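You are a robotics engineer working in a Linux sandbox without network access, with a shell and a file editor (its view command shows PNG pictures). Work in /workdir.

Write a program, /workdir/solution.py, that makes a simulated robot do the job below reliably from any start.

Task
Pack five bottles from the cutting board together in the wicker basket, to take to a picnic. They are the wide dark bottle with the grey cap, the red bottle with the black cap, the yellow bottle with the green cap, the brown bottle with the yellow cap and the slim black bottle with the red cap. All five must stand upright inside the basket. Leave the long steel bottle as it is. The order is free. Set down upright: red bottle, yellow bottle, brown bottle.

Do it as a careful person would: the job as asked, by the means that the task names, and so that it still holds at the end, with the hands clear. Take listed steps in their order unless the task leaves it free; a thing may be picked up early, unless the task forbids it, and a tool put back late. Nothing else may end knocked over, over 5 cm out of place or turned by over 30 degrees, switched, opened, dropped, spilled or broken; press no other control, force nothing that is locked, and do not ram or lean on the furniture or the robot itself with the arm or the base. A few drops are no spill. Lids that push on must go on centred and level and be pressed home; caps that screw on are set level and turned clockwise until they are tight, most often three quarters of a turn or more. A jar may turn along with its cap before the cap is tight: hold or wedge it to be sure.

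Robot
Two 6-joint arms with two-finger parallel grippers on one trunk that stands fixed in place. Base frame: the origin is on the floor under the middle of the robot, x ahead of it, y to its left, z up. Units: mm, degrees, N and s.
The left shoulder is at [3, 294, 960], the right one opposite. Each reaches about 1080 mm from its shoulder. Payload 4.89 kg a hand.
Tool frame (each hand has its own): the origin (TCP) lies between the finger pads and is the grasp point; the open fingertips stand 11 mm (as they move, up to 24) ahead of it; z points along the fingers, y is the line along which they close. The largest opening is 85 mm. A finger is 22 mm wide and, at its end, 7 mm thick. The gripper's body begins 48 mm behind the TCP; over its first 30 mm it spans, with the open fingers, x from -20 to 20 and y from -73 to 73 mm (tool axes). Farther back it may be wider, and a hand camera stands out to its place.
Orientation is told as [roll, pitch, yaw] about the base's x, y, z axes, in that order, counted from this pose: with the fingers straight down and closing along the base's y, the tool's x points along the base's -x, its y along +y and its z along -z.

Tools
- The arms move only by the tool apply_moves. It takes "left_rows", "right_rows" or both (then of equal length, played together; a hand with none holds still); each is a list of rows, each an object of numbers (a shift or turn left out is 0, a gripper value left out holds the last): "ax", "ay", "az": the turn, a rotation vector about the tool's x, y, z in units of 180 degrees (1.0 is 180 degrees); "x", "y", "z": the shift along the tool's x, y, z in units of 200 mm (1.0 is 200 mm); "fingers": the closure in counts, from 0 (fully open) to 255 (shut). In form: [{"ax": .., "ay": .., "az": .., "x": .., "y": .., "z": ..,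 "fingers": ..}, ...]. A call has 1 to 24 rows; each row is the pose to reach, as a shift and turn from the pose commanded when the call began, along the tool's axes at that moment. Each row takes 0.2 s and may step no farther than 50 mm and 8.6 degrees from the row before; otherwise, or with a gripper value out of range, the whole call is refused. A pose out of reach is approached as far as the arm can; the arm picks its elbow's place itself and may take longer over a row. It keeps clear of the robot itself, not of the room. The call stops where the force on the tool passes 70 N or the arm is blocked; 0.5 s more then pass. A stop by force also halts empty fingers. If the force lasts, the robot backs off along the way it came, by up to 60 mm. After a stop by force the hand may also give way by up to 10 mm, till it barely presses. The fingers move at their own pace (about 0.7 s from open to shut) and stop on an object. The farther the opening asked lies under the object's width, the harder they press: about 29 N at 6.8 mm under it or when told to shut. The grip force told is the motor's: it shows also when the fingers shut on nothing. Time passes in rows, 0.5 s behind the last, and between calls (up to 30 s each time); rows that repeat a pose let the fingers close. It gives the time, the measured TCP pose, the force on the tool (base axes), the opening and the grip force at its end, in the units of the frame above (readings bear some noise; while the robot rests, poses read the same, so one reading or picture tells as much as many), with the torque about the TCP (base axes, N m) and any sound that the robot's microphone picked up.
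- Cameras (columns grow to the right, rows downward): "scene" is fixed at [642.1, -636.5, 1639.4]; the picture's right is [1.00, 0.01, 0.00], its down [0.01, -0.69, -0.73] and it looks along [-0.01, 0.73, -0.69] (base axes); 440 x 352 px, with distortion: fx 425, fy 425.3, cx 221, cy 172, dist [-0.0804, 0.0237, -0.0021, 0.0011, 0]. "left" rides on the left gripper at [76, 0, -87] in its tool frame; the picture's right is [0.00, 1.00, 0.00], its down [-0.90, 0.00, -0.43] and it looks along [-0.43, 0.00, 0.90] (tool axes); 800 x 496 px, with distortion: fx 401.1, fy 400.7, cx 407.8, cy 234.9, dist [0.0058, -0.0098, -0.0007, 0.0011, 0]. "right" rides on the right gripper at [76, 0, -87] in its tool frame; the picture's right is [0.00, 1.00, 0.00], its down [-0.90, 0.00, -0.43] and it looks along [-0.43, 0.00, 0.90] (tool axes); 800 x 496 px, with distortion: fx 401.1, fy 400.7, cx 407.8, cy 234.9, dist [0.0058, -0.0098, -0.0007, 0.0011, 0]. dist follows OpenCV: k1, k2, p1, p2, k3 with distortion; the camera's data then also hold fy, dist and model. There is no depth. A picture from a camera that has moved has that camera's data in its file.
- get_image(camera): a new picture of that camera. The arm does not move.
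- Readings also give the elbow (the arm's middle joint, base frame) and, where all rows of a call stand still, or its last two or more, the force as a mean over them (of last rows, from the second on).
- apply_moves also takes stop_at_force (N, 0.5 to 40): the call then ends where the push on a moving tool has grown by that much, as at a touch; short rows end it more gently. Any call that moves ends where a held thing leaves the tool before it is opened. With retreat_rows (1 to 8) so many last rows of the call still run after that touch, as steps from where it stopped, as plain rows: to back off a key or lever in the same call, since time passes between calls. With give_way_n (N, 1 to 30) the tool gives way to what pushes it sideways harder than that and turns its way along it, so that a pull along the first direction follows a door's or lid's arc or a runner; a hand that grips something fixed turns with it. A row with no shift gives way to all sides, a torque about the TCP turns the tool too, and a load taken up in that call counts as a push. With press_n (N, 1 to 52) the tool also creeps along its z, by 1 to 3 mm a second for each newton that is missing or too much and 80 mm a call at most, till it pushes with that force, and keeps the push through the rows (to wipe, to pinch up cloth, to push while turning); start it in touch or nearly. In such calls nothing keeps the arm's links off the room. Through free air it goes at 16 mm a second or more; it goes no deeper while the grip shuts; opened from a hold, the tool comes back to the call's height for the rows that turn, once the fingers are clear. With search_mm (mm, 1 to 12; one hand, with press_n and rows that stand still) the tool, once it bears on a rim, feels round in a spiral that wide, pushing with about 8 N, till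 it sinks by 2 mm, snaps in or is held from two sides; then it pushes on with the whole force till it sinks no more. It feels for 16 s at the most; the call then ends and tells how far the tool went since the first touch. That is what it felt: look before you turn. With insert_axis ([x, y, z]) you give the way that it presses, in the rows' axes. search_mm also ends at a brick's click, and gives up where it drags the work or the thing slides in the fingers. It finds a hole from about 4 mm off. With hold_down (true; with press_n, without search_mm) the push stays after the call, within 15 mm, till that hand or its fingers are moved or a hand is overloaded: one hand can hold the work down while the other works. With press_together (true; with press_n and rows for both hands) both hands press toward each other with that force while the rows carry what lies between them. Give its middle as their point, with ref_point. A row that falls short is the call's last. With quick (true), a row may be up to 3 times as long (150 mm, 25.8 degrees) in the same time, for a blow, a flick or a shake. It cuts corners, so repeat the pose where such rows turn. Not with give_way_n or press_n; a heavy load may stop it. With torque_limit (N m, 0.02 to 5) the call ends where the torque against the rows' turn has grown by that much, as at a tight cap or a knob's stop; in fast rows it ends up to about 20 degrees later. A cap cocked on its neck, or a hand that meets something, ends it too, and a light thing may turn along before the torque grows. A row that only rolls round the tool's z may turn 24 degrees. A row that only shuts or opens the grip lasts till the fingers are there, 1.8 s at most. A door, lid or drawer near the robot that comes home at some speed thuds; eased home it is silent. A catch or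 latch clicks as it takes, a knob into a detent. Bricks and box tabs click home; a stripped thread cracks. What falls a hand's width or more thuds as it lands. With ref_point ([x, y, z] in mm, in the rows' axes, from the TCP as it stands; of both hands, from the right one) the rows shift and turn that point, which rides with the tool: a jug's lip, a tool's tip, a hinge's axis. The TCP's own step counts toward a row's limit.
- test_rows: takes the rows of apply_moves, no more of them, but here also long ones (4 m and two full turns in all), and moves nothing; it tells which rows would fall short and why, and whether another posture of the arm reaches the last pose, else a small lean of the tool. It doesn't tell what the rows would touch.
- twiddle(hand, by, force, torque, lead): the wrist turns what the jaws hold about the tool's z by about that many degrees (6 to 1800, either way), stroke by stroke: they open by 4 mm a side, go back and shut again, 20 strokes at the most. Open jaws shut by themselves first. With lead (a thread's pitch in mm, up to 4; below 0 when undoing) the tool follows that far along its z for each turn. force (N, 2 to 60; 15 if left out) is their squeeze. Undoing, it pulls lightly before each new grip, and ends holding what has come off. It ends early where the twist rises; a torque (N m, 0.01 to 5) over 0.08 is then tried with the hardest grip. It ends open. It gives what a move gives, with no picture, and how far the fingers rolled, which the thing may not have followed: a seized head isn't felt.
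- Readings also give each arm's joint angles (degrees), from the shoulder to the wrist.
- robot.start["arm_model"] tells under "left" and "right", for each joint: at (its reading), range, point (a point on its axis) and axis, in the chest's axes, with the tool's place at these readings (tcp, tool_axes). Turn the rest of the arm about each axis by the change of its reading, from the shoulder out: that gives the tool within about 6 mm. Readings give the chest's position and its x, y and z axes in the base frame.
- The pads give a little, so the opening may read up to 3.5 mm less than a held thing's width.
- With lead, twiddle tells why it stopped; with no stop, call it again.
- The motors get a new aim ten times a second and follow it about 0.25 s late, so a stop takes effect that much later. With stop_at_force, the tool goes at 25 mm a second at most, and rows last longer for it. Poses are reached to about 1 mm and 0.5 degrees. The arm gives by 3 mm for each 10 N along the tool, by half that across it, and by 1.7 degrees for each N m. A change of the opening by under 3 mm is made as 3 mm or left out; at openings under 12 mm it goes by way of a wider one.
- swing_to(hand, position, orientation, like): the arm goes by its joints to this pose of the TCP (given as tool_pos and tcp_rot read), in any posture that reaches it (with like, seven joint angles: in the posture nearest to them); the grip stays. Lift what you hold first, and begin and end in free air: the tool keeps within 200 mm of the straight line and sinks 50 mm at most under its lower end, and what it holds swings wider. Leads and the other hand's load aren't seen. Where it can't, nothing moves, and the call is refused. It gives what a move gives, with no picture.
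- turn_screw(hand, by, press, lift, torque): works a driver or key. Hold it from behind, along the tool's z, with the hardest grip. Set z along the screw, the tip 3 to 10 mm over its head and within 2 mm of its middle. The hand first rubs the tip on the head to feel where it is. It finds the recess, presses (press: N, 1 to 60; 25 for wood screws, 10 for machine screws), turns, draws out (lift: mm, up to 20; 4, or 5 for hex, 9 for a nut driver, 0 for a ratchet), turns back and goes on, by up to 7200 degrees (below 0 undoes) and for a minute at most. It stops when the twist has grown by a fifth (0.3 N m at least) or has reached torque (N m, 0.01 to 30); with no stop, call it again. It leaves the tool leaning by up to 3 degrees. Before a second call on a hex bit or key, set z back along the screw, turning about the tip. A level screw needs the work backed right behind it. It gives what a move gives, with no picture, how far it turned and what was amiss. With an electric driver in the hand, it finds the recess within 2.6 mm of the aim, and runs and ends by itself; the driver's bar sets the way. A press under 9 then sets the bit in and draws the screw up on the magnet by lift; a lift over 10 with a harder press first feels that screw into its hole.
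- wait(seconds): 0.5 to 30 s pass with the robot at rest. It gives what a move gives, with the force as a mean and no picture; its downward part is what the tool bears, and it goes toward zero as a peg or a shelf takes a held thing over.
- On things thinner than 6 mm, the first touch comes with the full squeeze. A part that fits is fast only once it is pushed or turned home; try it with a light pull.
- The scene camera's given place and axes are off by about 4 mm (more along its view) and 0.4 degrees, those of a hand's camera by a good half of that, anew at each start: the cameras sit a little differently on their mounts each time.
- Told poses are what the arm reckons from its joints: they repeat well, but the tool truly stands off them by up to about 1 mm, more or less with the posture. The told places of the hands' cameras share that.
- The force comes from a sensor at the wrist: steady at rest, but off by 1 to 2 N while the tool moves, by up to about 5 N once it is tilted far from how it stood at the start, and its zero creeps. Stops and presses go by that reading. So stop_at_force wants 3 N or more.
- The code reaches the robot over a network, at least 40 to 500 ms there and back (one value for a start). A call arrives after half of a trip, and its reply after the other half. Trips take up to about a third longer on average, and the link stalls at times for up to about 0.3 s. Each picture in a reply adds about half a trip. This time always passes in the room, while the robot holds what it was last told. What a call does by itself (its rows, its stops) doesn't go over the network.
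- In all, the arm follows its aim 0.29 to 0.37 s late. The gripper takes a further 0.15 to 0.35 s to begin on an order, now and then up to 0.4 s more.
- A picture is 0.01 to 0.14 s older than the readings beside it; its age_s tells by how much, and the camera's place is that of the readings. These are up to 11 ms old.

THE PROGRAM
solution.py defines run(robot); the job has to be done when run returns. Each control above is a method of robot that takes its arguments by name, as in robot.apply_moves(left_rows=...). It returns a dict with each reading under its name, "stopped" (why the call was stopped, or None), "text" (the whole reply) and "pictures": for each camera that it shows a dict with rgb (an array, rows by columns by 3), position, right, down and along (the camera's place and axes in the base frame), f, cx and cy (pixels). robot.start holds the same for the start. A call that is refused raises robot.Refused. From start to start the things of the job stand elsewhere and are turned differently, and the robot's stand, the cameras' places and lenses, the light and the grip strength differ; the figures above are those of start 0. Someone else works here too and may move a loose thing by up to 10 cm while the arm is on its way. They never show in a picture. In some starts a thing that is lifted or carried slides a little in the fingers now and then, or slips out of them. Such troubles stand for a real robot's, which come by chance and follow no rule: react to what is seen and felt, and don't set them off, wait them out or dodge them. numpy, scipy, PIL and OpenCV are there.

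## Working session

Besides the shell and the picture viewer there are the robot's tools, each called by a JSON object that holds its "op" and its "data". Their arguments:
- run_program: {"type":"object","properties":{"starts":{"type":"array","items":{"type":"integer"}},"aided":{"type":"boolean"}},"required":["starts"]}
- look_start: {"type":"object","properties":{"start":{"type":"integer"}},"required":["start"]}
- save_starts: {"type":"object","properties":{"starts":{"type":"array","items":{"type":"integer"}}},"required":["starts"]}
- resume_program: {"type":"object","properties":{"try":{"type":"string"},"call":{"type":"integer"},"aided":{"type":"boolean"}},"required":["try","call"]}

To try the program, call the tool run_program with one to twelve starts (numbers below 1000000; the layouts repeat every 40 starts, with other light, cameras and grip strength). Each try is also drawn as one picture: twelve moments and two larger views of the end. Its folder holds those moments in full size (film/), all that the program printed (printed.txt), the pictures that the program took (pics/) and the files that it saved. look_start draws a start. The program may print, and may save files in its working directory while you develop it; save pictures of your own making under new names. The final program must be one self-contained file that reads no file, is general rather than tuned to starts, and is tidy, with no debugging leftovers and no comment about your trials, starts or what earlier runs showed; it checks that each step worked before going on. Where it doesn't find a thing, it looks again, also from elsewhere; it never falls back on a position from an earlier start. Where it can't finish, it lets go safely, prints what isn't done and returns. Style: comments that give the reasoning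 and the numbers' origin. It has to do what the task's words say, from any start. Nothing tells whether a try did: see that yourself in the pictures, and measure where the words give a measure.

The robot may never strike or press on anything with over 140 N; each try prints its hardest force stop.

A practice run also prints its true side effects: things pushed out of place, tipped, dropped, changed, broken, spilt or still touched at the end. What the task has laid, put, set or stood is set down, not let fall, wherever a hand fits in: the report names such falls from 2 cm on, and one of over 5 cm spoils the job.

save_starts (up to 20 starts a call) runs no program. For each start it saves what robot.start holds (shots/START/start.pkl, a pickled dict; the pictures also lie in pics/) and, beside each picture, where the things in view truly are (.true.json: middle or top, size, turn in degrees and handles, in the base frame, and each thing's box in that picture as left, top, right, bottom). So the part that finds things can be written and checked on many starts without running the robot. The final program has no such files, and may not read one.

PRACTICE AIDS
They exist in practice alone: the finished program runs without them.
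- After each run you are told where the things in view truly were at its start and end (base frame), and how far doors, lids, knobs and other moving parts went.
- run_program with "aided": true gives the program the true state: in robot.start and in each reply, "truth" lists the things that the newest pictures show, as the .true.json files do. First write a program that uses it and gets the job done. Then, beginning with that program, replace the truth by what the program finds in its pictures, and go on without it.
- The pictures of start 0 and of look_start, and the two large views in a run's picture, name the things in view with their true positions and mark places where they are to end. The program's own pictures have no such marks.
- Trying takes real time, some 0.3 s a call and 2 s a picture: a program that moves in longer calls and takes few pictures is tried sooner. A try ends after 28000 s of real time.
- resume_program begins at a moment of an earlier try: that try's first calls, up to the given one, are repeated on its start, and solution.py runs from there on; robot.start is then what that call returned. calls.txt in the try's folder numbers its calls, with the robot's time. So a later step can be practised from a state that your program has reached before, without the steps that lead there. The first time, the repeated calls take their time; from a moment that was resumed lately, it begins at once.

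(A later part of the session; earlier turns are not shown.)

```bash
cd /workdir; cat src/b_vision.py
```

```text
COLOURS = {
    "green": [((80, 150), (0.25, 1), (0.06, 1))],
    "yellow": [((38, 66), (0.5, 1), (0.15, 1)), ((42, 66), (0.26, 1), (0.95, 1))],
    "red": [((-12, 9), (0.6, 1), (0.1, 1)), ((-12, 7), (0.3, 1), (0.8, 1))],
    "brown": [((14, 31), (0.9, 1), (0.12, 1))],
    "black": [((-180, 180), (0, 1), (0, 0.16)), ((-180, 180), (0, 0.45), (0, 0.3))],
    "dull": [((-180, 180), (0, 1), (0, 0.14)), ((-180, 180), (0, 0.45), (0, 0.4)), ((-180, 180), (0, 0.15), (0, 1))],
    "grey": [((-180, 180), (0, 0.42), (0.2, 1))],
    "violet": [((-140, -8), (0.15, 1), (0.04, 1))],
    "wood": [((14, 32), (0.6, 1), (0.1, 1))],
    "wicker": [((31, 42), (0.52, 0.88), (0.25, 1))],
}


def ramp(value, zero, one):
    return np.clip((value - zero) / (one - zero), 0, 1)


def mean(values, weights, least=1e-6):
    return (values * weights).sum(-1) / np.maximum(weights.sum(-1), least)


class View:
    def __init__(self, picture, pose, opening):
        self.position = np.array(picture["position"], float)
        lens = np.array([[picture["f"], 0, picture["cx"]], [0, picture["fy"], picture["cy"]], [0, 0, 1.0]])
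        self.matrix = lens @ np.array([picture["right"], picture["down"], picture["along"]])
        rgb = cv2.undistort(np.asarray(picture["rgb"], np.float32) / 255, lens, np.array(picture["dist"], float))
        rgb = cv2.GaussianBlur(rgb, (0, 0), 0.8)
        self.tones = np.log(rgb + 0.06)
        self.hsv = cv2.cvtColor(rgb, cv2.COLOR_RGB2HSV)
        self.hsv[..., 0] = (self.hsv[..., 0] + 180) % 360 - 180
        self.pose, self.opening, self.focal_length, self.maps = pose, opening, picture["f"], {}
        self.depth = np.zeros(rgb.shape[:2], np.float32)
        self.depth[4:-4, 4:-4] = 2000
        for x, y, z in finger_boxes(opening):
            for side in (1, -1):
                corners = np.array(list(itertools.product(x, y, np.maximum(z, -70)))) * [1, side, 1]
                self.hide(pose.p + corners @ pose.R.T)

    def pixels(self, points):
        seen = (points - self.position) @ self.matrix.T
        return np.clip(seen[..., :2] / np.maximum(seen[..., 2:], 1), -3000, 3000).astype(np.float32)

    def pixel_size(self, point):
        return np.linalg.norm(point - self.position) / self.focal_length

    def hide(self, points):
        cv2.fillConvexPoly(self.depth, cv2.convexHull(self.pixels(points)).astype(np.int32), 0)

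    def among(self, things):
        view = copy.copy(self)
        view.depth = np.full_like(self.depth, 2000)
        points = np.vstack([np.empty((0, 3)), *(thing.surface() for thing in things)])
        distances = np.linalg.norm(points - self.position, axis=1)
        order = np.argsort(-distances)
        for pixel, distance in zip(self.pixels(points[order]).astype(int).tolist(), distances[order]):
            cv2.circle(view.depth, pixel, int(6 * self.focal_length / distance), distance, -1)
        view.depth = np.minimum(view.depth, self.depth)
        return view

    def shows(self, points):
        return 1.0 * (self.read(self.depth, points) > np.linalg.norm(points - self.position, axis=-1) - 15)

    def colour(self, name):
        if name not in self.maps:
            shares = []
            for ranges in COLOURS[name]:
                low, high = np.array(ranges, np.float32).T
                soft = np.array([5, 0.1, np.clip(0.4 * max(low[2], high[2] % 1), 0.01, 0.15)], np.float32)
                shares.append(np.clip(1 + np.minimum(self.hsv - low, high - self.hsv) / soft, 0, 1).prod(-1))
            self.maps[name] = np.max(shares, 0)
        return self.maps[name]

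    def read(self, image, points):
        pixels = self.pixels(points)
        values = cv2.remap(image, pixels.reshape(-1, *pixels.shape[-2:]), None, cv2.INTER_LINEAR)
        return values.reshape(*points.shape[:-1], *image.shape[2:])

    def contrast(self, points, across):
        step = np.linalg.norm(self.read(self.tones, points + across) - self.read(self.tones, points - across), axis=-1)
        return step / (step + 0.35)


def finger_offset(view):
    y, z = np.meshgrid(view.opening / 2 + np.arange(-4, 13, 0.1), np.arange(-14.0, 6))
    edges = []
    for side in (1, -1):
        face = view.pose.p + np.stack([np.full_like(y, 11), side * y, z], -1) @ view.pose.R.T
        edges.append(np.median(np.diff(view.read(view.tones, face).mean(-1)), 0))
    return (np.correlate(*edges, "full").argmax() - len(edges[0]) + 1) * 0.1 / 2


def plane(middle, half, step, z):
    x, y = np.meshgrid(*(m + np.arange(-half, half + step / 2, step) for m in middle[:2]), indexing="ij")
    return np.stack([x, y, np.full_like(x, z)], -1)


class Aspect:
    """How a batch of bottles stands to a camera."""

    def __init__(self, view, tops, axes):
        self.tops, toward = tops, view.position - tops
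        side = unit(np.cross(axes, toward) + [1e-6, 0, 0])
        self.frame = np.stack([np.cross(side, axes), side, np.broadcast_to(axes, side.shape)], -2)
        self.camera = np.einsum("nij,nj->ni", self.frame, toward)[:, None]

    def place(self, points):
        return self.tops[:, None] + points @ self.frame


def cap_match(view, kind, aspect, probe):
    spokes = heading(np.arange(5.0, 360, 10))
    above = aspect.camera[..., 2]
    facing = (aspect.camera * spokes).sum(-1) > kind.cap_radius
    lower = np.where(above > 0, facing, np.where(above < -kind.cap_height, ~facing, np.arange(36) % 2 == 0))
    outline = kind.cap_radius * spokes - kind.cap_height * lower[..., None] * UP
    seen = view.shows(aspect.place(outline + 1.5 * spokes))
    fill = view.read(view.colour(kind.cap_colour), aspect.place(0.7 * outline - 0.15 * kind.cap_height * UP))
    edge = view.contrast(aspect.place(outline), probe * spokes @ aspect.frame)
    return mean(edge * (0.4 + 0.6 * fill), seen) * ramp(mean(fill, seen), 0, 0.7), seen.mean(-1)


def body_match(view, kind, aspect):
    angle, height = (a.ravel() for a in np.meshgrid(np.arange(15.0, 360, 30), np.linspace(0.58, 0.82, 4) * kind.height))
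    skin = kind.radius_at(height)[:, None] * heading(angle) + (height - kind.height)[:, None] * UP
    slope = (kind.radius_at(height - 3) - kind.radius_at(height + 3)) / 6
    rays = unit(aspect.camera - skin)
    shown = np.maximum((rays * (heading(angle) + slope[:, None] * UP)).sum(-1), 0)
    for level in (0, -kind.cap_height):
        crossing = skin + rays * (level - skin[:, 2:]) / np.maximum(rays[..., 2:], 1e-3)
        shown *= np.linalg.norm(crossing[..., :2], axis=-1) > kind.cap_radius + 2
    shown *= view.shows(aspect.place(skin))
    fill = view.read(view.colour(kind.body_colour), aspect.place(skin))
    return ramp(((fill * shown).sum(-1) + 0.3) / (shown.sum(-1) + 0.6), 0.05, 0.55)


class Sighting(NamedTuple):
    bottle: Bottle
    cap: float
    body: float
    seen: float


def sight(view, bottle, reach=7.5):
    kind, top = bottle.kind, bottle.top
    for half, step, probe in ((reach, 1.5, 1.5), (1.5, 0.3, 0.7)):
        tops = plane(top, half, step, top[2]).reshape(-1, 3)
        scores, seen = cap_match(view, kind, Aspect(view, tops, bottle.axis), probe)
        top = tops[np.argmax(scores * ramp(seen, 0.2, 0.6))]
    aspect = Aspect(view, top[None], bottle.axis)
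    score, seen = cap_match(view, kind, aspect, max(1.0, 1.8 * view.pixel_size(top)))
    return Sighting(Bottle(kind, top, bottle.axis), score[0], body_match(view, kind, aspect)[0], seen[0])


def likely_standing(view, kind, board, basket):
    tops = plane(board, 260, 2.5, BOARD_Z + kind.height)
    tops[basket.depth_inside(tops) > 0, 2] = BASKET_FLOOR_Z + kind.height
    cap = cv2.blur(view.read(view.colour(kind.cap_colour), tops), (7, 7))
    body = cv2.blur(view.read(view.colour(kind.body_colour), tops - 0.25 * kind.height * UP), (3, 3))
    reach = 2 * int(kind.radius / 2.5) + 3
    tops = tops[(cap > 0.5) & (cv2.dilate(body, np.ones((reach, reach))) > 0.3)]
    if not len(tops):
        return []
    aspect = Aspect(view, tops, UP)
    scores, seen = cap_match(view, kind, aspect, 1.5)
    scores *= body_match(view, kind, aspect) * (seen > 0.6)
    found = []
    while len(found) < 3 and scores.max() > 0.2:
        found.append(Bottle(kind, tops[scores.argmax()], UP))
        scores[np.linalg.norm(tops - found[-1].top, axis=1) < 14] = 0
    return found


def strongest_place(views, colour, middle, half, z, kernels):
    places = plane(middle, half, 4.0, z)
    evidence = sum((view.read(view.colour(colour), places) - 0.4) * view.shows(places) for view in views)
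    scores = np.array([cv2.filter2D(evidence, -1, k.astype(np.float32), borderType=cv2.BORDER_CONSTANT) for k in kernels])
    which, *cell = np.unravel_index(scores.argmax(), scores.shape)
    return which, places[tuple(cell)][:2], scores.max() / len(views)


def find_board(views, middle):
    beyond = rounded_box(plane([0, 0], 240, 4.0, 0)[..., :2], BOARD_HALF)
    kernel = np.where(np.abs(beyond) < 30, -np.sign(beyond), 0.0)
    _, board, score = strongest_place(views, "wood", middle, 480, BOARD_Z, [kernel / np.abs(kernel).sum()])
    return board, score


def rim_match(view, poses, probe):
    """poses (N,3) x, y, yaw"""
    line = np.c_[Basket(np.zeros(2), 0.0).ring(RIM_RADIUS, 90), np.zeros(90)]
    turns = Rotation.from_euler("z", -poses[:, 2:], degrees=True).as_matrix()
    points = line @ turns + np.c_[poses[:, :2], np.full(len(poses), RIM_Z)][:, None]
    across = unit(np.cross(np.roll(points, 1, 1) - np.roll(points, -1, 1), view.position - points))
    bright = view.tones[..., :2].mean(-1)
    edges = 0
    for side in (across, -across):
        step = view.read(bright, points + (RIM_RADIUS - probe) * side) - view.read(bright, points + (RIM_RADIUS + probe) * side)
        edges = edges + np.maximum(step, 0) / (np.abs(step) + 0.3) / 2
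    seen = view.shows(points)
    return mean(edges * (0.3 + 0.7 * view.read(view.colour("wicker"), points)), seen), seen.mean(-1)


def refit_basket(views, basket):
    pose = np.array([*basket.middle, basket.yaw])
    grid = np.array(list(itertools.product(np.arange(-3.0, 4), repeat=3))) * [1, 1, 0.7]
    for step, probe in ((2.0, 2.5), (0.7, 1.3), (0.25, 1.3)):
        scores, seen = np.moveaxis([rim_match(view, pose + step * grid, probe) for view in views], 0, -1)
        strayed = np.linalg.norm((pose + step * grid - [*basket.middle, basket.yaw]) * [1, 1, 6], axis=1)
        best = (mean(scores, seen) - 0.001 * strayed).argmax()
        pose = pose + step * grid[best]
    scores, seen = np.moveaxis([rim_match(view, pose[None], 2.5) for view in views], 0, -1)[:, 0]
    return Basket(pose[:2], pose[2]), mean(scores, seen), seen.max()


def find_basket(views, board):
    yaws, cells = np.arange(0.0, 180, 5), plane([0, 0], 140, 4.0, 0)
    kernels = []
    for yaw in yaws:
        aside = np.abs(Basket(np.zeros(2), yaw).depth_inside(cells) + RIM_RADIUS)
        kernels.append((aside < 5) - 0.5 * (np.abs(aside - 13) < 5))
    which, middle, _ = strongest_place(views, "wicker", board, 360, RIM_Z, kernels)
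    return refit_basket(views, Basket(middle, yaws[which]))


SURE = 0.3
RIM_MATCH = 0.33
FAIR_MATCH, CLEAR_MATCH = 0.5, 0.72


def confirm(view, bottle, others=(), reach=12):
    """The bottle as this view shows it near where it is expected; False if it isn't there; None if hidden."""
    ray = bottle.top + np.arange(20, 200, 8)[:, None] * unit(view.position - bottle.top)
    if any(other.distance(ray).min() < bottle.kind.cap_radius for other in others if other.kind is not bottle.kind):
        return None
    found = sight(view, bottle, reach)
    if found.cap * max(found.body, 0.7) > SURE and found.seen > 0.6:
        return found.bottle
    return False if cap_match(view, bottle.kind, Aspect(view, bottle.top[None], bottle.axis), 1.0)[1][0] > 0.9 else None


def find_standing(views, kind, board, basket):
    best, best_score = None, SURE
    for guess in [guess for view in views for guess in likely_standing(view, kind, board, basket)]:
        sightings = sorted((s for s in (sight(view, guess) for view in views) if s.seen > 0.6),
                           key=lambda s: -s.cap * s.body)
        if len(sightings) > 1 and sightings[1].cap * sightings[1].body > best_score:
            best_score = sightings[1].cap * sightings[1].body
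            best = Bottle(kind, np.mean([s.bottle.top for s in sightings[:2]], 0), UP)
    return best


def wall_match(view, kind, aspect, probe):
    heights = np.tile(np.linspace(0.06, 0.94, 12) * (kind.height - kind.cap_height), 2)
    radii = kind.radius_at(heights)
    ahead = np.minimum(radii / np.maximum(aspect.camera[..., 0], 1), 1)
    outward = np.stack([ahead, np.repeat([1, -1], 12) * np.sqrt(1 - ahead ** 2), 0 * ahead], -1)
    points = aspect.place(radii[:, None] * outward + (heights - kind.height)[:, None] * UP)
    seen = view.shows(points) * (ahead < 0.8)
    return mean(view.contrast(points, probe * outward @ aspect.frame), seen), seen.mean(-1)


def fill_match(view, kind, aspect):
    angle, height = (a.ravel() for a in np.meshgrid([-55.0, -20, 20, 55], np.linspace(0.06, 0.8, 8) * kind.height))
    points = aspect.place(kind.radius_at(height)[:, None] * heading(angle) + (height - kind.height)[:, None] * UP)
    seen = view.shows(points)
    return mean(view.read(view.colour(kind.body_colour), points), seen), seen.mean(-1)


def pose_match(views, kind, tops, axes, probe):
    parts = []
    for view in views:
        aspect = Aspect(view, tops, axes)
        step = max(probe, 1.5 * view.pixel_size(tops[0]))
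        parts.append([cap_match(view, kind, aspect, step), wall_match(view, kind, aspect, step), fill_match(view, kind, aspect)])
    scores, seen = np.transpose(parts, (2, 1, 3, 0))
    cap, wall, fill = mean(scores, seen, 0.3 * len(views))
    return np.sqrt(cap * (0.15 + wall)) * (0.5 + 0.5 * ramp(fill, 0, 0.5) + 0.2 * fill)


def implausibility(kind, tops, axes, basket, others):
    heights = np.linspace(kind.radius, kind.height - 12, 6)
    spine = tops[:, None] + (heights - kind.height)[:, None] * axes[:, None]
    gaps = np.min([(thing.distance(spine) - kind.radius_at(heights)).min(-1) for thing in (basket, *others)], 0)
    floor = np.where(basket.depth_inside(tops - kind.height * axes) > 0, BASKET_FLOOR_Z, BOARD_Z)
    lowest = Bottle(kind, tops, axes).lowest - floor
    lean = np.degrees(np.arccos(axes[:, 2]))
    unpropped = np.minimum(np.minimum(lean, np.abs(lean - 90)), np.maximum(gaps - 2, 0))
    return 0.012 * np.maximum(-gaps - 3, 0) + 0.006 * (np.minimum(np.abs(lowest), 20) + np.minimum(unpropped, 15))


def fit_pose(views, guess, basket, others, spread=1.0):
    random = np.random.default_rng(0)
    kind, middle, axis = guess.kind, guess.top - 0.25 * guess.kind.height * guess.axis, guess.axis
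    for size in spread * np.geomspace(1, 0.06, 9):
        shifts, turns = random.normal(size=(2, 200, 3)) * size * np.linspace(0, 1, 200)[:, None] ** 0.5
        axes = unit(axis + 0.16 * turns)
        middles = middle + 7 * shifts
        rest = basket.floor(middle) + kind.radius
        lying = (np.abs(axes[:, 2]) < 0.14) & (middles[:, 2] < rest + 15)
        axes[lying], middles[lying, 2] = unit(axes[lying] * [1, 1, 0]), rest
        tops = middles + 0.25 * kind.height * axes
        scores = pose_match(views, kind, tops, axes, 3 * size) - implausibility(kind, tops, axes, basket, others)
        best = np.argsort(-scores)[:4]
        middle, axis = middles[best].mean(0), unit(axes[best].mean(0))
    return Bottle(kind, middle + 0.25 * kind.height * axis, axis), scores.max()


def best_fit(views, kind, tops, axes, promise, basket, others):
    chosen = np.unravel_index(np.argsort(-promise, None)[:6000], promise.shape)
    tops, axes = tops[chosen], axes[chosen[1]]
    scores = pose_match(views, kind, tops, axes, 4.0) - 0.5 * implausibility(kind, tops, axes, basket, others)
    fits = []
    for _ in range(6):
        best = scores.argmax()
        fits.append(fit_pose(views, Bottle(kind, tops[best], axes[best]), basket, others))
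        scores[np.linalg.norm(tops - tops[best], axis=1) + 60 * np.linalg.norm(axes - axes[best], axis=1) < 25] = -9
    return max(fits, key=lambda fit: fit[1])


def share_of(colour, views, points):
    flat = points.reshape(len(points), -1, 3)
    shares, seen = (np.stack(parts, -1) for parts in zip(*((v.read(v.colour(colour), flat), v.shows(flat)) for v in views)))
    return mean(shares, seen, 1.5).reshape(points.shape[:-1])


def find_steel(views, board, basket, others):
    views = [view.among([basket, *others]) for view in views]
    axes = heading(np.arange(0.0, 360, 10))
    middles = plane(board, 180, 7.0, BOARD_Z + STEEL.radius).reshape(-1, 1, 3)
    promise = share_of("dull", views, middles[:, :, None] + np.linspace(-100, 100, 5)[:, None] * axes[:, None]).mean(-1)
    promise *= np.all([np.abs(middles[..., :2] + end * axes[:, :2] - board) < BOARD_HALF for end in (-90, 90)], (0, -1))
    return best_fit(views, STEEL, middles + STEEL.height / 2 * axes, axes, promise, basket, others)


def find_any_way_up(views, kind, board, basket, others):
    views = [view.among([basket, *others]) for view in views]
    step = 7.0
    cells = np.stack([plane(board, 280, step, z) for z in np.arange(BOARD_Z - 10, BOARD_Z + 200, step)], 2)
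    vacant = np.min([thing.distance(cells) for thing in (basket, *others)], 0) > 5
    cap, body = (uniform_filter(vacant * share_of(colour, views, cells), 3) for colour in (kind.cap_colour, kind.body_colour))
    caps = np.array(np.unravel_index(np.argsort(-cap * maximum_filter(body, 15), None)[:6000], cap.shape)).T
    rise = 1 - np.arange(300) / 260
    axes = np.sqrt(1 - rise ** 2)[:, None] * heading(137.5 * np.arange(300)) + rise[:, None] * UP
    along = np.array([0.2, 0.3, 0.45, 0.8]) * kind.height
    spine = caps[:, None, None] - np.round(along[:, None] * axes[:, None] / step).astype(int)
    filled = np.pad(body, 25)[tuple(np.moveaxis(spine + 25, -1, 0))].mean(-1)
    tops = cells[tuple(caps.T)][:, None] + kind.cap_height / 2 * axes
    lowest = Bottle(kind, tops, axes).lowest - BOARD_Z
    promise = cap[tuple(caps.T)][:, None] * (filled + 0.1) * (lowest > -26) * (1 - 0.3 * ramp(lowest, 12, 30))
    return best_fit(views, kind, tops, axes, promise, basket, others)


def find_bottles(views, board, basket, confirmed):
    def standing_match(bottle):
        others = [other for other in standing.values() if other and other is not bottle]
        return pose_match([view.among([basket, *others]) for view in views], bottle.kind, bottle.top[None], UP[None], 0)[0]

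    standing = {kind: confirmed.get(kind) or find_standing(views, kind, board, basket) for kind in KINDS}
    scores = {kind: standing_match(bottle) if bottle else 0 for kind, bottle in standing.items()}
    found = {kind: basket.stand(standing[kind]) for kind in KINDS if scores[kind] > CLEAR_MATCH}
    steel = find_steel(views, board, basket, found.values())[0]
    for kind in 2 * sorted(KINDS, key=lambda kind: -scores[kind]):
        if kind in found:
            continue
        others = [steel, *found.values()]
        fits = [find_any_way_up(views, kind, board, basket, others)]
        if standing[kind]:
            fits.append(fit_pose([view.among([basket, *others]) for view in views], standing[kind], basket, others))
        bottle, score = max(fits, key=lambda fit: fit[1])
        if bottle.lean > kind.tipping_lean and score > max(FAIR_MATCH, scores[kind] + 0.06):
            found[kind] = bottle
        elif max(scores[kind], score) > FAIR_MATCH:
            found[kind] = basket.stand(standing[kind] if scores[kind] > FAIR_MATCH else bottle)
    suspects = []
    for kind, bottle in found.items():
        others = [steel, *(other for other in found.values() if other is not bottle)]
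        if not bottle.fallen and implausibility(kind, bottle.top[None], UP[None], basket, others)[0] > 0.05:
            suspects.append(find_any_way_up(views, kind, board, basket, others))
    bottle, score = max(suspects, key=lambda fit: fit[1], default=(None, 0))
    if score > FAIR_MATCH and bottle.fallen:
        found[bottle.kind] = bottle
    return found, steel
```

```bash
cd /workdir; cat src/c_plan.py
```

```text
FULL_OPENING = 85.3
GRIP_AHEAD = 8.0
TILTS = np.arange(0.0, 71, 10)
AZIMUTHS = np.arange(10.0, 141, 10)
LOW, OVER_RIM = 32.0, 121.0
HARM_WEIGHT = 4e-5
CARRY_LEVELS = (LOW, 70.0, OVER_RIM, 175.0, 210.0)


WIDE, TIGHT = 24.0, 14.0


class Grip(NamedTuple):
    axes: np.ndarray
    depth: float
    slack: float
    ahead: float = GRIP_AHEAD

    def on(self, bottle):
        axes = tilting(UP, bottle.axis) @ self.axes
        return Pose(bottle.top - self.depth * bottle.axis - self.ahead * axes[..., 2], axes)

    def width(self, kind):
        return round(2 * kind.radius_at(kind.height - self.depth), 1)

    def label(self, kind):
        return kind, self.depth, round(self.axes[2, 2], 2)

    def opening(self, kind):
        return min(self.width(kind) + self.slack, FULL_OPENING)


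def held_width(held):
    return round(2 * held.kind.radius_at((GRIP_AHEAD * UP - held.foot) @ held.axis), 1)


def holding(held, axes, xy, lowest):
    """The hand's pose with these axes that has the held bottle's middle over xy and its lowest point at that height."""
    turned = Pose(np.zeros(3), axes).carry(held)
    return Pose(np.array([*(xy[:2] - turned.middle[:2]), lowest - turned.lowest]), axes)


def risk(clearance):
    return np.exp(-np.minimum(clearance, 40) / 4)


def stack(poses):
    return Pose(*map(np.array, zip(*poses)))


def separations(a, b, weights=(1, 1, 1)):
    cosines = (np.einsum("aij,bij->ab", a.R, b.R) - 1) / 2
    return np.linalg.norm((a.p[:, None] - b.p) * weights, axis=-1) + 2 * np.degrees(np.arccos(np.clip(cosines, -1, 1)))


def turning_stages(start, goal):
    first, last = solve_arm(stack([start, goal]))[0][:, 6]
    if abs(last - first) < 130:
        return [start.R, goal.R]
    shares = np.linspace(0, 1, 4)
    unrolled = blend(Pose(start.p, start.R @ about_z(-first)), Pose(goal.p, goal.R @ about_z(-last)), shares)
    return list(unrolled.R @ about_z(first + shares * (last - first)))


class Route(NamedTuple):
    poses: list
    cost: float


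def cheapest_route(nodes, tolls, points, obstacles, margins):
    room, lengths, ends = clearances(nodes, points, obstacles), separations(nodes, nodes), nodes.at(slice(2))
    rolls = solve_arm(nodes)[0][:, 6]
    if room[1].min() < -2:
        return None
    for margin in margins:
        def needed(poses):
            return np.minimum(margin, (room[:2] - 1.5 + 0.05 * separations(poses, ends, (1, 1, 0))[..., None]).min(1))

        @functools.cache
        def is_free(a, b):
            poses = blend(nodes.at(a), nodes.at(b), np.linspace(0, 1, int(lengths[a, b] / 12) + 3)[1:-1])
            return reachable(poses, -4).all() and (clearances(poses, points, obstacles) >= needed(poses)).all()

        usable = reachable(nodes, -3) & (room >= needed(nodes)).all(-1)
        usable[:2] = True
        usable = np.flatnonzero(usable)
        costs = np.where(np.abs(rolls[:, None] - rolls) < 150, tolls * (lengths + 1) + 60, np.inf)[usable][:, usable]
        for _ in range(250):
            totals, following = dijkstra(costs, indices=1, return_predecessors=True)
            if np.isinf(totals[0]):
                break
            path = [0]
            while path[-1] != 1:
                path.append(following[path[-1]])
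            blocked = next((leg for leg in zip(path, path[1:]) if not is_free(*usable[list(leg)])), None)
            if not blocked:
                return Route([nodes.at(i) for i in usable[path[1:]]], totals[0])
            costs[blocked] = costs[blocked[::-1]] = np.inf
    return None


def free_route(start, goal, opening, obstacles):
    nodes = [start, goal]
    for end in (start, goal):
        home = np.degrees(np.arctan2(*(SHOULDER - end.p)[1::-1]))
        backs = [0 * UP] + [far * heading(home + aside) for far in (45, 110) for aside in (0, -45, 45)]
        nodes += [end.shifted(back + rise * UP) for back in backs for rise in (0, 45, 90, 130, 170, 240)]
        nodes += [end.shifted(-back * end.R[:, 2]) for back in (35, 70, 120)]
    highest = max(start.p, goal.p, key=lambda p: p[2])
    nodes += [Pose(highest - drop * UP, R) for R in turning_stages(start, goal) for drop in (0, 100, 170)]
    return cheapest_route(stack(nodes), 1, hand_points(opening), obstacles, (24, 12))


def harm_to(other, places, kind):
    reach = kind.radius + other.kind.radius
    return 60 * ramp(np.linalg.norm(places[..., :2] - other.middle[:2], axis=-1), reach + 4, reach - 10)


def fall_harm(places, kind, board, basket, bottles=()):
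    inside = basket.depth_inside(places)
    height = ramp(places[..., 2] - BOARD_Z, 40, 140)
    over_rim = ramp(np.abs(inside + RIM_RADIUS) - RIM_RADIUS, kind.radius + 4, kind.radius - 4)
    near_edge = ramp(rounded_box(places[..., :2] - board, BOARD_HALF), -kind.radius - 40, 0) * (inside < 0)
    return 1 + 10 * height + 20 * over_rim + 80 * near_edge * (height + 0.1) + sum(
        harm_to(other, places, kind) for other in bottles)


def gates(kind, basket):
    return basket.ring(2 * RIM_RADIUS + kind.radius + 14, 20)


def carry_route(start, goal, held, board, basket, obstacles):
    ends = [pose.carry(held) for pose in (start, goal)]
    columns = [end.middle[:2] for end in ends]
    columns += [*gates(held.kind, basket), *basket.ring(-held.kind.radius - 10, 6),
                *(columns[0] + 70 * heading(np.arange(0.0, 360, 45))[:, :2])]
    places = [np.append(end.middle[:2], end.lowest) for end in ends]
    turns = [start.R, goal.R]
    for R, column, level in itertools.product(turning_stages(start, goal), columns, CARRY_LEVELS):
        places.append(np.append(column, BOARD_Z + level))
        turns.append(R)
    nodes = stack([holding(held, R, place, place[2]) for R, place in zip(turns, places)])
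    places = np.array(places)
    apart = np.abs(places[:, None] - places) > 2
    a, b = np.nonzero(~apart[..., :2].any(-1) | ~apart[..., 2])
    tolls = np.full(apart.shape[:2], np.inf)
    tolls[a, b] = fall_harm(np.linspace(places[a], places[b], 16), held.kind, board, basket,
                            [thing for thing in obstacles if isinstance(thing, Bottle)]).mean(0)
    points = np.vstack([hand_points(held_width(held)), held.surface()])
    return cheapest_route(nodes, tolls, points, obstacles, (10, 6))


def packing_gaps(places, radii, count):
    first, second = np.triu_indices(len(radii), 1)
    first, second = first[first < count], second[first < count]
    between = np.linalg.norm(places[first] - places[second], axis=1) - radii[first] - radii[second]
    walls = BASKET_HALF - np.abs(places[:count]) - radii[:count, None]
    corners = -rounded_box(places[:count], BASKET_HALF, BASKET_CORNER) - radii[:count]
    return np.concatenate([between, walls.ravel(), corners])


def widen_gaps(places, packed):
    radii = np.array([kind.radius for kind in [*places, *packed]])
    fixed = np.reshape(list(packed.values()), (-1, 2))

    def gaps(x):
        return packing_gaps(np.vstack([x[:-1].reshape(-1, 2), fixed]), radii, len(places))

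    x = minimize(lambda x: -x[-1] - np.minimum(gaps(x), 14).sum() / 50, np.append(list(places.values()), 0),
                 method="SLSQP", constraints={"type": "ineq", "fun": lambda x: gaps(x) - x[-1]},
                 options={"maxiter": 40, "ftol": 1e-3}).x
    return gaps(x).min(), dict(zip(places, x[:-1].reshape(-1, 2)))


def packings(bottles, basket):
    packed = {bottle.kind: basket.local(bottle.top) for bottle in bottles}
    kinds, found = [kind for kind in KINDS if kind not in packed], []
    if not packed:
        rows = np.array([[35, 23], [-50, 30], [-60, -30], [0, -37], [60, -37]])
        for small in itertools.permutations(KINDS[2:]):
            gap, places = widen_gaps(dict(zip([*KINDS[:2], *small], rows)), {})
            found += [(gap, {kind: place * mirror for kind, place in places.items()})
                      for mirror in itertools.product((1, -1), repeat=2)]
        return found
    random = np.random.default_rng(0)
    for _ in range(12 * len(kinds)):
        taken = dict(packed)
        for kind in kinds:
            spots = random.uniform(-1, 1, (60, 2)) * (BASKET_HALF - kind.radius - 5)
            gaps = [np.linalg.norm(spots - place, axis=1) - kind.radius - other.radius for other, place in taken.items()]
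            taken[kind] = spots[np.min([np.zeros(60), *gaps], 0).argmax()]
        gap, places = widen_gaps({kind: taken[kind] for kind in kinds}, packed)
        if all(max(np.linalg.norm(places[k] - other[k]) for k in kinds) > 12 for _, other in found):
            found.append((gap, places))
    best = max(gap for gap, _ in found)
    return sorted((f for f in found if f[0] > best - 2), key=lambda f: -f[0])[:12]


def best_gap(bottles, basket):
    return max(gap for gap, _ in packings(bottles, basket))


class GraspTable:
    def __init__(self, bottle, slack, rise, fixed):
        self.grips = Grip(hand_axes(*np.meshgrid(AZIMUTHS, TILTS)), bottle.kind.grip_depth, slack)
        poses = self.grips.on(bottle)
        self.usable = reachable(poses, 6) & reachable(poses.shifted(rise * UP), 3) & (solve_arm(poses)[0][..., 6] > 0)
        self.clearance = gauge(poses.at(self.usable), hand_points(self.grips.opening(bottle.kind)))
        self.bias = 1e-4 * np.abs(AZIMUTHS - 55) + 0.02 * ~reachable(poses.shifted(70 * UP)) + 1e3 * ~self.usable
        self.fixed = fixed

    def best_grip(self, costs, row):
        return self.grips._replace(axes=self.grips.axes[row, costs[row].argmin()])

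    def costs(self, others):
        costs = self.bias.copy()
        costs[self.usable] += sum(risk(self.clearance(thing)) for thing in [*self.fixed, *others])
        return costs


class DropTable(GraspTable):
    def __init__(self, target, board, basket, fixed):
        super().__init__(target, TIGHT, OVER_RIM, fixed)
        self.bias += 2e-4 * (50 + heading(AZIMUTHS)[:, :2] @ (target.top[:2] - basket.middle))
        starts = np.c_[gates(target.kind, basket), np.full(20, BOARD_Z + OVER_RIM)]
        self.kind, self.ways = target.kind, np.linspace(starts, [*target.top[:2], BOARD_Z + OVER_RIM], 16)
        self.lengths = np.linalg.norm(self.ways[-1] - starts, axis=1)
        self.harm = (OVER_RIM * fall_harm(starts - OVER_RIM / 2 * UP, target.kind, board, basket)
                     + self.lengths * fall_harm(self.ways, target.kind, board, basket).mean(0))

    def way_in(self, packed):
        over = sum(harm_to(other, self.ways, self.kind).mean(0) for other in packed)
        return HARM_WEIGHT * (self.harm + self.lengths * over).min()


class Step(NamedTuple):
    cost: float
    way_in: float
    bottle: Bottle
    pick: Grip
    drop: Grip
    places: dict


def possible_steps(waiting, packed, board, basket, fixed):
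    picks = {bottle: GraspTable(bottle, TIGHT if basket.holds(bottle) else WIDE, LOW, fixed) for bottle in waiting}
    steps = []
    for gap, places in packings(packed, basket):
        targets = {b: Bottle.standing(b.kind, basket.world(places[b.kind]), BASKET_FLOOR_Z) for b in waiting}
        drops = {bottle: DropTable(target, board, basket, fixed) for bottle, target in targets.items()}

        @functools.cache
        def first_steps(left):
            options = []
            for bottle in left:
                rest, moved = left - {bottle}, [targets[b] for b in waiting if b not in left]
                pick, drop = (table[bottle].costs([*rest, *moved]) for table in (picks, drops))
                way_in = drops[bottle].way_in([*packed, *moved])
                after = min((step.cost for step in first_steps(rest)), default=100 * len(rest) + 10 * risk(gap))
                totals = pick.min(1) + drop.min(1) + 3e-4 * np.abs(TILTS - 30) + way_in + after
                options += [Step(totals[t], way_in, bottle, picks[bottle].best_grip(pick, t),
                                 drops[bottle].best_grip(drop, t), places)
                            for t in range(len(TILTS)) if max(pick[t].min(), drop[t].min()) < risk(2)]
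            return options

        steps += first_steps(frozenset(waiting))
    return steps


class AnyGrip:
    """Every way to grip a bottle in any pose, each with the cost of the best side to come from."""

    SLANTS = np.arange(-120.0, 121, 10)

    def __init__(self, bottle, obstacles):
        kind, bearing = bottle.kind, np.degrees(np.arctan2(bottle.axis[1], bottle.axis[0]))
        axes = hand_axes(*np.meshgrid(bearing + np.arange(0.0, 360, 15), self.SLANTS))
        self.grips, costs = [], []
        for depth, ahead in itertools.product([kind.grip_depth, *kind.height * np.array([0.45, 0.62, 0.8])], (GRIP_AHEAD, 16)):
            grip = Grip(axes, depth, TIGHT, ahead)
            poses = grip.on(bottle)
            usable = reachable(poses, 3) & reachable(poses.shifted(LOW * UP))
            room = clearances(poses.at(usable), hand_points(grip.opening(kind)), [bottle, *obstacles])
            lever = abs(depth - 0.55 * kind.height) * np.sin(np.radians(bottle.lean))
            cost = np.full(usable.shape, np.inf)
            cost[usable] = np.where(room.min(-1) > 0, risk(room).sum(-1) + (lever / 120) ** 2 + ahead / 80, np.inf)
            costs.append(cost.min(1))
            self.grips += [grip._replace(axes=row[side]) for row, side in zip(axes, cost.argmin(1))]
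        self.costs = np.concatenate(costs)


def best_spots(kind, axis, board, basket, obstacles, count):
    def cost(bottle):
        skin = bottle.surface()
        room = min(thing.distance(skin[skin[:, 2] > BOARD_Z + 20]).min() for thing in obstacles)
        inside = -rounded_box(skin[:, :2] - board, BOARD_HALF).max()
        return 10 * risk(room - 2) + 10 * risk(inside) + 1e-3 * np.linalg.norm(bottle.middle - SHOULDER)

    rest = Bottle(kind, kind.height / 2 * axis, axis)
    spots = plane(board, 170, 20.0, BOARD_Z - rest.lowest).reshape(-1, 3)
    spots, chosen = spots[basket.depth_inside(spots) < 0], []
    for score, spot in sorted((cost(Bottle(kind, spot + rest.top, axis)), tuple(spot)) for spot in spots):
        if score < 2 and all(np.linalg.norm(spot - other.middle) > 45 for other in chosen):
            chosen.append(Bottle(kind, spot + rest.top, axis))
    return chosen[:count]


class Rescue(NamedTuple):
    cost: float
    bottle: Bottle
    pick: Grip
    drop: Grip
    target: Bottle


def possible_rescues(bottle, board, basket, obstacles):
    kind, picks = bottle.kind, AnyGrip(bottle, obstacles)
    if np.isinf(picks.costs).all():
        return []
    standing = best_spots(kind, UP, board, basket, obstacles, 8)
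    lying = [spot for axis in heading(np.arange(0.0, 360, 30)) for spot in best_spots(kind, axis, board, basket, obstacles, 3)]
    drops = {target: AnyGrip(target, obstacles) for target in [*standing, *lying]}
    after = dict.fromkeys(lying, np.inf)
    after.update({target: GraspTable(target, WIDE, LOW, obstacles).costs([]).min() for target in standing})
    for _ in range(2):
        to_finish = np.min([np.inf + picks.costs, *(drops[target].costs + after[target] for target in drops)], 0)
        after.update({target: 0.5 + (drops[target].costs + to_finish).min() for target in lying})
    rescues = []
    for target, table in drops.items():
        totals = picks.costs + table.costs + after[target] + 3e-4 * np.linalg.norm(target.middle - bottle.middle)
        rescues += [Rescue(totals[row], bottle, picks.grips[row], table.grips[row], target)
                    for row in np.flatnonzero(totals < 20)]
    return rescues
```

```bash
cd /workdir; cat src/d_hand.py src/e_job.py
```

```text
ROW_TIME, ROW_TURN, ROWS_PER_CALL = 0.2, 8.0, 24
FREE_SPEED, CARRY_SPEED, FEEL_SPEED, TOUCH_SPEED = 200.0, 75.0, 25.0, 7.5


class Hand:
    def __init__(self, robot, side):
        self.robot, self.side = robot, side
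        self.note(robot.start)

    def note(self, reply):
        turn = Rotation.from_euler("xyz", reply[f"{self.side}_tcp_rot"], degrees=True).as_matrix()
        self.pose = Pose(np.array(reply[f"{self.side}_tool_pos"]), turn @ FINGERS_DOWN)
        self.width = reply[f"{self.side}_width"]
        self.force = np.array(reply[f"{self.side}_wrist_force"])
        self.stopped = reply.get("stopped")

    def play(self, poses, opening=None, **options):
        rows = []
        for pose in poses:
            shift, turn = (pose.p - self.pose.p) @ self.pose.R / 200, turn_between(self.pose, pose) / 180
            rows.append(dict(zip(("x", "y", "z", "ax", "ay", "az"), map(float, [*shift, *turn]))))
            if opening is not None:
                rows[-1]["fingers"] = round(255 * (1 - opening / FULL_OPENING))
        self.note(self.robot.apply_moves(**{f"{self.side}_rows": rows}, **options))

    def is_at(self, pose, mm, degrees):
        return np.linalg.norm(pose.p - self.pose.p) < mm and np.linalg.norm(turn_between(self.pose, pose)) < degrees

    def move(self, goal, speed=FREE_SPEED, opening=None, **options):
        while True:
            steps = max(np.linalg.norm(goal.p - self.pose.p) / (speed * ROW_TIME),
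                        np.linalg.norm(turn_between(self.pose, goal)) / (ROW_TURN * np.sqrt(speed / FREE_SPEED)))
            eased = "stop_at_force" not in options
            rows = int(steps * (1.5 if eased else 1)) + 1
            calls = rows // (ROWS_PER_CALL - 1) + 1
            shares = np.linspace(0, 1, rows // calls + 2)[1:]
            if eased:
                shares = np.append(shares * shares * (3 - 2 * shares), 1)
            poses = [Pose(p, R) for p, R in zip(*blend(self.pose, goal, shares / calls))]
            self.play(poses, opening, **options)
            if self.stopped or not self.is_at(poses[-1], 8, 4):
                return False
            if calls == 1:
                return True

    def settle(self, goal):
        if not self.is_at(goal, 0.6, 0.3):
            self.move(goal, CARRY_SPEED)

    def grip(self, opening):
        self.play([self.pose], opening)

    def swing(self, pose):
        turn = Rotation.from_matrix(pose.R @ FINGERS_DOWN).as_euler("xyz", degrees=True)
        self.note(self.robot.swing_to(hand=self.side, position=pose.p.tolist(), orientation=turn.tolist(),
                                      like=solve_arm(pose)[0].tolist()))


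PARKED = Pose(np.array([300.0, 230.0, 1300.0]), FINGERS_DOWN)
FIRST_LOOKS = [(600, -160, 1370, 45, 47), (600, -160, 1370, 10, 47), (560, -100, 1370, 75, 47)]
LOOKOUTS = [(-190, -180, 1390, 50, 47), (-110, -250, 1390, 70, 48), (-250, -140, 1390, 35, 48), (-140, -60, 1360, 50, 35)]
ROUNDS, TRIES = 40, 5


class Setback(Exception):
    """An attempt has to be given up."""


def lookout(row, origin=(0, 0)):
    return Pose(np.add(row[:3], [*origin, 0.0]), hand_axes(*np.array(row[3:], float)))


class Job:
    def __init__(self, robot):
        self.robot, self.hand = robot, Hand(robot, "right")
        self.offsets, self.views = [], []
        self.board = self.basket = self.steel = None
        self.room, self.bottles = [], {}
        self.held = self.taken_at = None
        self.set_down = set()
        self.tried_grips, self.setbacks = [], []

    def look(self):
        view = View(self.robot.get_image(camera="right")["pictures"]["right"], self.hand.pose, self.hand.width)
        self.offsets.append(finger_offset(view))
        view.position -= np.median(self.offsets) * self.hand.pose.R[:, 1]
        if self.held:
            view.hide(self.hand.pose.carry(self.held).surface())
        return view

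    def others(self, kind):
        return [bottle for bottle in self.bottles.values() if bottle.kind is not kind]

    def obstacles(self, *but):
        things = [*self.room, self.basket, self.steel, *self.bottles.values()]
        return [thing for thing in things if thing and thing not in but]

    def packed(self):
        return [bottle for bottle in self.bottles.values() if self.basket.holds(bottle) and not bottle.fallen]

    def finished(self):
        return [bottle.kind for bottle in self.packed() if bottle.kind in self.set_down]

    def follow(self, route, speed, opening=None, but_last=False):
        if route is None:
            raise Setback("there is no free way")
        for pose in route.poses[:-1] if but_last else route.poses:
            arrived = self.hand.move(pose, speed, opening)
            self.check_hold()
            if not arrived:
                raise Setback("the arm was stopped on its way")

    def check_hold(self):
        if self.held and (self.hand.width < held_width(self.held) - 8 or "left the tool" in str(self.hand.stopped)):
            lost, self.held = self.hand.pose.carry(self.held), None
            self.bottles[lost.kind] = self.basket.stand(lost)
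            raise Setback(f"the {lost.kind.name} slipped out of the fingers")

    def way_to(self, goal):
        return free_route(self.hand.pose, goal, FULL_OPENING, self.obstacles())

    def travel(self, goal, opening=FULL_OPENING):
        self.follow(self.way_to(goal), FREE_SPEED, opening)

    def carry(self, goal):
        self.follow(carry_route(self.hand.pose, goal, self.held, self.board, self.basket, self.obstacles()), CARRY_SPEED)

    def rise(self, height):
        rises = [rise for rise in range(0, height + 1, 5) if reachable(self.hand.pose.shifted(rise * UP), -3)]
        self.hand.move(self.hand.pose.shifted(max(rises, default=0) * UP), CARRY_SPEED)

    def get_ready(self):
        Hand(self.robot, "left").move(PARKED)
        views = []
        for row in FIRST_LOOKS:
            self.hand.swing(lookout(row))
            views.append(self.look())
            self.board, score = find_board(views, lookout(row).p)
            if score > 0.12:
                self.room = room_blocks(self.board)
                return
        raise Setback("the cutting board is not to be seen")

    def survey(self):
        thorough = self.setbacks or len(self.finished()) == len(KINDS)
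        self.views, confirmed, basket = [], {}, None
        aside = 30 * heading(137.5 * len(self.setbacks))[:2] * bool(self.setbacks)
        for row in LOOKOUTS:
            self.travel(lookout(row, self.board + aside))
            self.views.append(self.look())
            fit, score, seen = find_basket(self.views, self.board)
            if score > RIM_MATCH and seen > 0.6:
                basket = fit
            for kind, bottle in self.bottles.items():
                if not bottle.fallen and not confirmed.get(kind):
                    confirmed[kind] = confirm(self.views[-1], bottle, self.others(kind))
            if basket and not thorough and all(map(confirmed.get, KINDS)):
                self.basket, self.bottles = basket, {kind: basket.stand(confirmed[kind]) for kind in KINDS}
                return
        if not basket:
            raise Setback("the basket is not to be seen")
        self.bottles, steel = find_bottles(self.views, self.board, basket, confirmed)
        self.basket, self.steel = basket, Block.around(steel, 10)
        self.set_down -= {kind for kind, bottle in self.bottles.items() if bottle.fallen}

    def hover_over(self, bottle, grip):
        grasp, height = grip.on(bottle), max(other.top[2] for other in self.bottles.values()) + 35
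        home = unit((SHOULDER - grasp.p) * [1, 1, 0])
        backs = [grasp.shifted(nearer * home - back * grasp.R[:, 2]) for nearer in (0, 30, 60) for back in range(60, 200, 20)]
        hovers = stack([back.shifted(max(height - back.p[2], 0) * UP) for back in backs[:7]] + backs)
        room = clearances(hovers, hand_points(grip.opening(bottle.kind)), self.obstacles()).min(-1)
        good = np.flatnonzero(reachable(hovers, 3) & (room > 12))
        return hovers.at(good[0]) if len(good) else None

    def way_down(self, hover, bottle, grip):
        return free_route(hover, grip.on(bottle), grip.opening(bottle.kind), self.obstacles())

    def rehearse(self, bottle, grip, axes, xy, level):
        grasp = grip.on(bottle)
        held = grasp.relative(bottle)
        hover = self.hover_over(bottle, grip)
        return (hover and self.way_down(hover, bottle, grip) and self.way_to(hover) and carry_route(
            grasp, holding(held, axes, xy, BOARD_Z + level), held, self.board, self.basket, self.obstacles(bottle)))

    def tries(self, plan):
        return self.tried_grips.count(plan.pick.label(plan.bottle.kind))

    def choose_step(self, waiting):
        packed = [bottle for bottle in self.packed() if bottle not in waiting]
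        steps = possible_steps(waiting, packed, self.board, self.basket, self.obstacles(*waiting))
        best, least, rehearsed = None, np.inf, []
        for step in sorted(steps, key=lambda step: step.cost):
            if step.cost > least - 0.02 or best and len(rehearsed) > 14:
                break
            kind = step.bottle.kind
            if rehearsed.count(step.pick.label(kind)) < 2:
                rehearsed.append(step.pick.label(kind))
                route = self.rehearse(step.bottle, step.pick, step.drop.axes, self.basket.world(step.places[kind]), OVER_RIM)
                cost = step.cost - step.way_in + HARM_WEIGHT * route.cost + 0.03 * self.tries(step) if route else np.inf
                if cost < least:
                    best, least = step, cost
        return best

    def choose_rescue(self, bottles, most=np.inf):
        for bottle in bottles:
            plans = [plan for plan in possible_rescues(bottle, self.board, self.basket, self.obstacles(bottle)) if plan.cost < most]
            rehearsed = []
            for plan in sorted(plans, key=lambda plan: plan.cost + 0.3 * self.tries(plan)):
                if rehearsed.count(plan.pick.label(bottle.kind)) < 3 and len(rehearsed) < 40:
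                    rehearsed.append(plan.pick.label(bottle.kind))
                    if self.rehearse(bottle, plan.pick, plan.drop.on(plan.target).R, plan.target.middle, LOW):
                        return plan
        return None

    def sight_again(self, view, bottle, reach):
        others = self.others(bottle.kind)
        if not bottle.fallen:
            return confirm(view, bottle, others, reach)
        views = [seen.among([self.basket, *others]) for seen in (view, *self.views)]
        fit, score = fit_pose([*views, views[0], views[0]], bottle, self.basket, others, reach / 16)
        return score > FAIR_MATCH - 0.1 and fit

    def check_basket(self, view):
        basket, score, seen = refit_basket([view], self.basket)
        if score < RIM_MATCH - 0.03 and seen > 0.1:
            raise Setback("the basket is no longer where it was")
        return basket

    def pick(self, bottle, grip):
        kind, opening = bottle.kind, grip.opening(bottle.kind)
        self.tried_grips.append(grip.label(kind))
        self.travel(self.hover_over(bottle, grip), opening)
        view = self.look()
        for other in self.others(kind):
            if np.linalg.norm(other.top - bottle.top) < 130 and not (other.fallen or self.basket.holds(other)):
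                if self.sight_again(view, other, 12) is False:
                    raise Setback(f"the {other.kind.name} is no longer where it was")
        bottle = self.sight_again(view, bottle, 12)
        if not bottle:
            raise Setback(f"the {kind.name} is no longer where it was")
        self.bottles[kind] = bottle
        self.follow(self.way_down(self.hand.pose, bottle, grip), CARRY_SPEED, but_last=True)
        last_stop = self.hand.pose
        arrived = self.hand.move(grip.on(bottle), FEEL_SPEED, stop_at_force=8)
        seen = arrived and (bottle.fallen and bottle or confirm(self.look(), bottle, reach=6))
        if seen is not False:
            bottle = seen or bottle
            self.hand.settle(grip.on(bottle))
            self.hand.grip(0)
            if -4.5 < self.hand.width - grip.width(kind) < 2.5:
                self.held, self.taken_at = self.hand.pose.relative(bottle), self.hand.pose
                self.held.top[1] = 0
                self.set_down.discard(kind)
                del self.bottles[kind]
                return
            self.hand.grip(opening)
        self.hand.move(last_stop, CARRY_SPEED)
        raise Setback(f"the {kind.name} was not between the fingers")

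    def lower(self, goal):
        self.hand.settle(Pose(np.array([*goal.p[:2], self.hand.pose.p[2]]), goal.R))
        last_touch = 0.0
        for _ in range(6):
            if self.hand.pose.p[2] > goal.p[2] + 25:
                self.hand.move(goal.shifted(22 * UP), FEEL_SPEED, stop_at_force=5)
            else:
                self.hand.move(goal.shifted(-10 * UP), TOUCH_SPEED, stop_at_force=4)
            self.check_hold()
            if self.hand.stopped:
                touch = self.hand.pose.p[2] - goal.p[2]
                if abs(touch - last_touch) < 2:
                    return touch < 30
                last_touch = touch
        return False

    def let_go(self):
        bottle = self.hand.pose.carry(self.held)
        self.hand.grip(min(held_width(self.held) + TIGHT, FULL_OPENING))
        self.held, self.bottles[bottle.kind] = None, bottle if bottle.fallen else self.basket.stand(bottle)
        self.set_down.add(bottle.kind)
        self.rise(85)

    def follow_basket(self, basket):
        for bottle in self.packed():
            self.bottles[bottle.kind] = Bottle.standing(bottle.kind, basket.world(self.basket.local(bottle.top)), BASKET_FLOOR_Z)
        self.basket = basket

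    def pack(self, step):
        kind, places, axes = step.bottle.kind, step.places, step.drop.axes
        self.pick(step.bottle, step.pick)
        for _ in range(4):
            self.carry(holding(self.held, axes, self.basket.world(places[kind]), BOARD_Z + OVER_RIM))
            view = self.look()
            self.follow_basket(self.check_basket(view))
            for bottle in self.packed():
                self.bottles[bottle.kind] = self.sight_again(view, bottle, 4.5) or bottle
            _, places = widen_gaps(places, {b.kind: self.basket.local(b.top) for b in self.packed()})
            if self.lower(holding(self.held, axes, self.basket.world(places[kind]), BASKET_FLOOR_Z)):
                return self.let_go()
        raise Setback(f"the {kind.name} does not go down to the basket's floor")

    def rescue(self, plan):
        self.pick(plan.bottle, plan.pick)
        goal = holding(self.held, plan.drop.on(plan.target).R, plan.target.middle, BOARD_Z)
        self.carry(goal.shifted(LOW * UP))
        if not self.lower(goal):
            raise Setback(f"the {plan.bottle.kind.name} does not go down to the board")
        self.let_go()

    def put_back(self):
        with suppress(Setback):
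            self.carry(self.taken_at.shifted(LOW * UP))
        with suppress(Setback):
            if self.held:
                middle = self.hand.pose.carry(self.held).middle
                self.lower(holding(self.held, self.hand.pose.R, middle, self.basket.floor(middle)))
                self.let_go()

    def clear_basket(self, fallen):
        plan, emptied = self.choose_rescue(fallen), copy.copy(self)
        emptied.bottles = {kind: bottle for kind, bottle in self.bottles.items() if bottle not in self.packed()}
        if not plan and emptied.choose_rescue(fallen):
            plan = self.choose_rescue(sorted(self.packed(), key=lambda bottle: bottle.distance(fallen[0].middle)))
        if not plan:
            raise Setback(f"the {fallen[0].kind.name} has fallen over in the basket, where the fingers cannot get at it")
        self.rescue(plan)

    def next_to_pack(self):
        packed = self.packed()
        loose = [bottle for bottle in packed if bottle.kind not in self.set_down]
        if loose:
            return loose[:1]
        if packed and best_gap(packed, self.basket) < 2:
            return [max(packed, key=lambda bottle: best_gap([b for b in packed if b is not bottle], self.basket))]
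        return [bottle for bottle in self.bottles.values() if bottle not in packed and not bottle.fallen]

    def advance(self):
        fallen = [bottle for bottle in self.bottles.values() if bottle.fallen]
        if any(map(self.basket.holds, fallen)):
            self.clear_basket(list(filter(self.basket.holds, fallen)))
        elif plan := self.choose_rescue(fallen, most=1.5):
            self.rescue(plan)
        elif step := self.choose_step(self.next_to_pack()):
            self.pack(step)
        elif plan := self.choose_rescue(fallen):
            self.rescue(plan)
        else:
            raise Setback("no bottle is in sight that can be taken without touching something")

    def work(self):
        self.get_ready()
        for _ in range(ROUNDS):
            try:
                self.survey()
                if len(self.finished()) == len(KINDS):
                    return
                self.advance()
            except (Setback, self.robot.Refused) as why:
                if self.held:
                    self.put_back()
                self.rise(60)
                self.setbacks.append(str(why))
                if self.setbacks.count(str(why)) == TRIES:
                    raise
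                print(f"Looking again: {why}.")


def run(robot):
    job = Job(robot)
    try:
        job.work()
    except (Setback, robot.Refused) as why:
        print(f"Stopping: {why}.")
    missing = [kind.name for kind in KINDS if kind not in job.finished()]
    print("Not packed: " + ", ".join(missing) + "." if missing else "All five bottles stand in the basket.")
```

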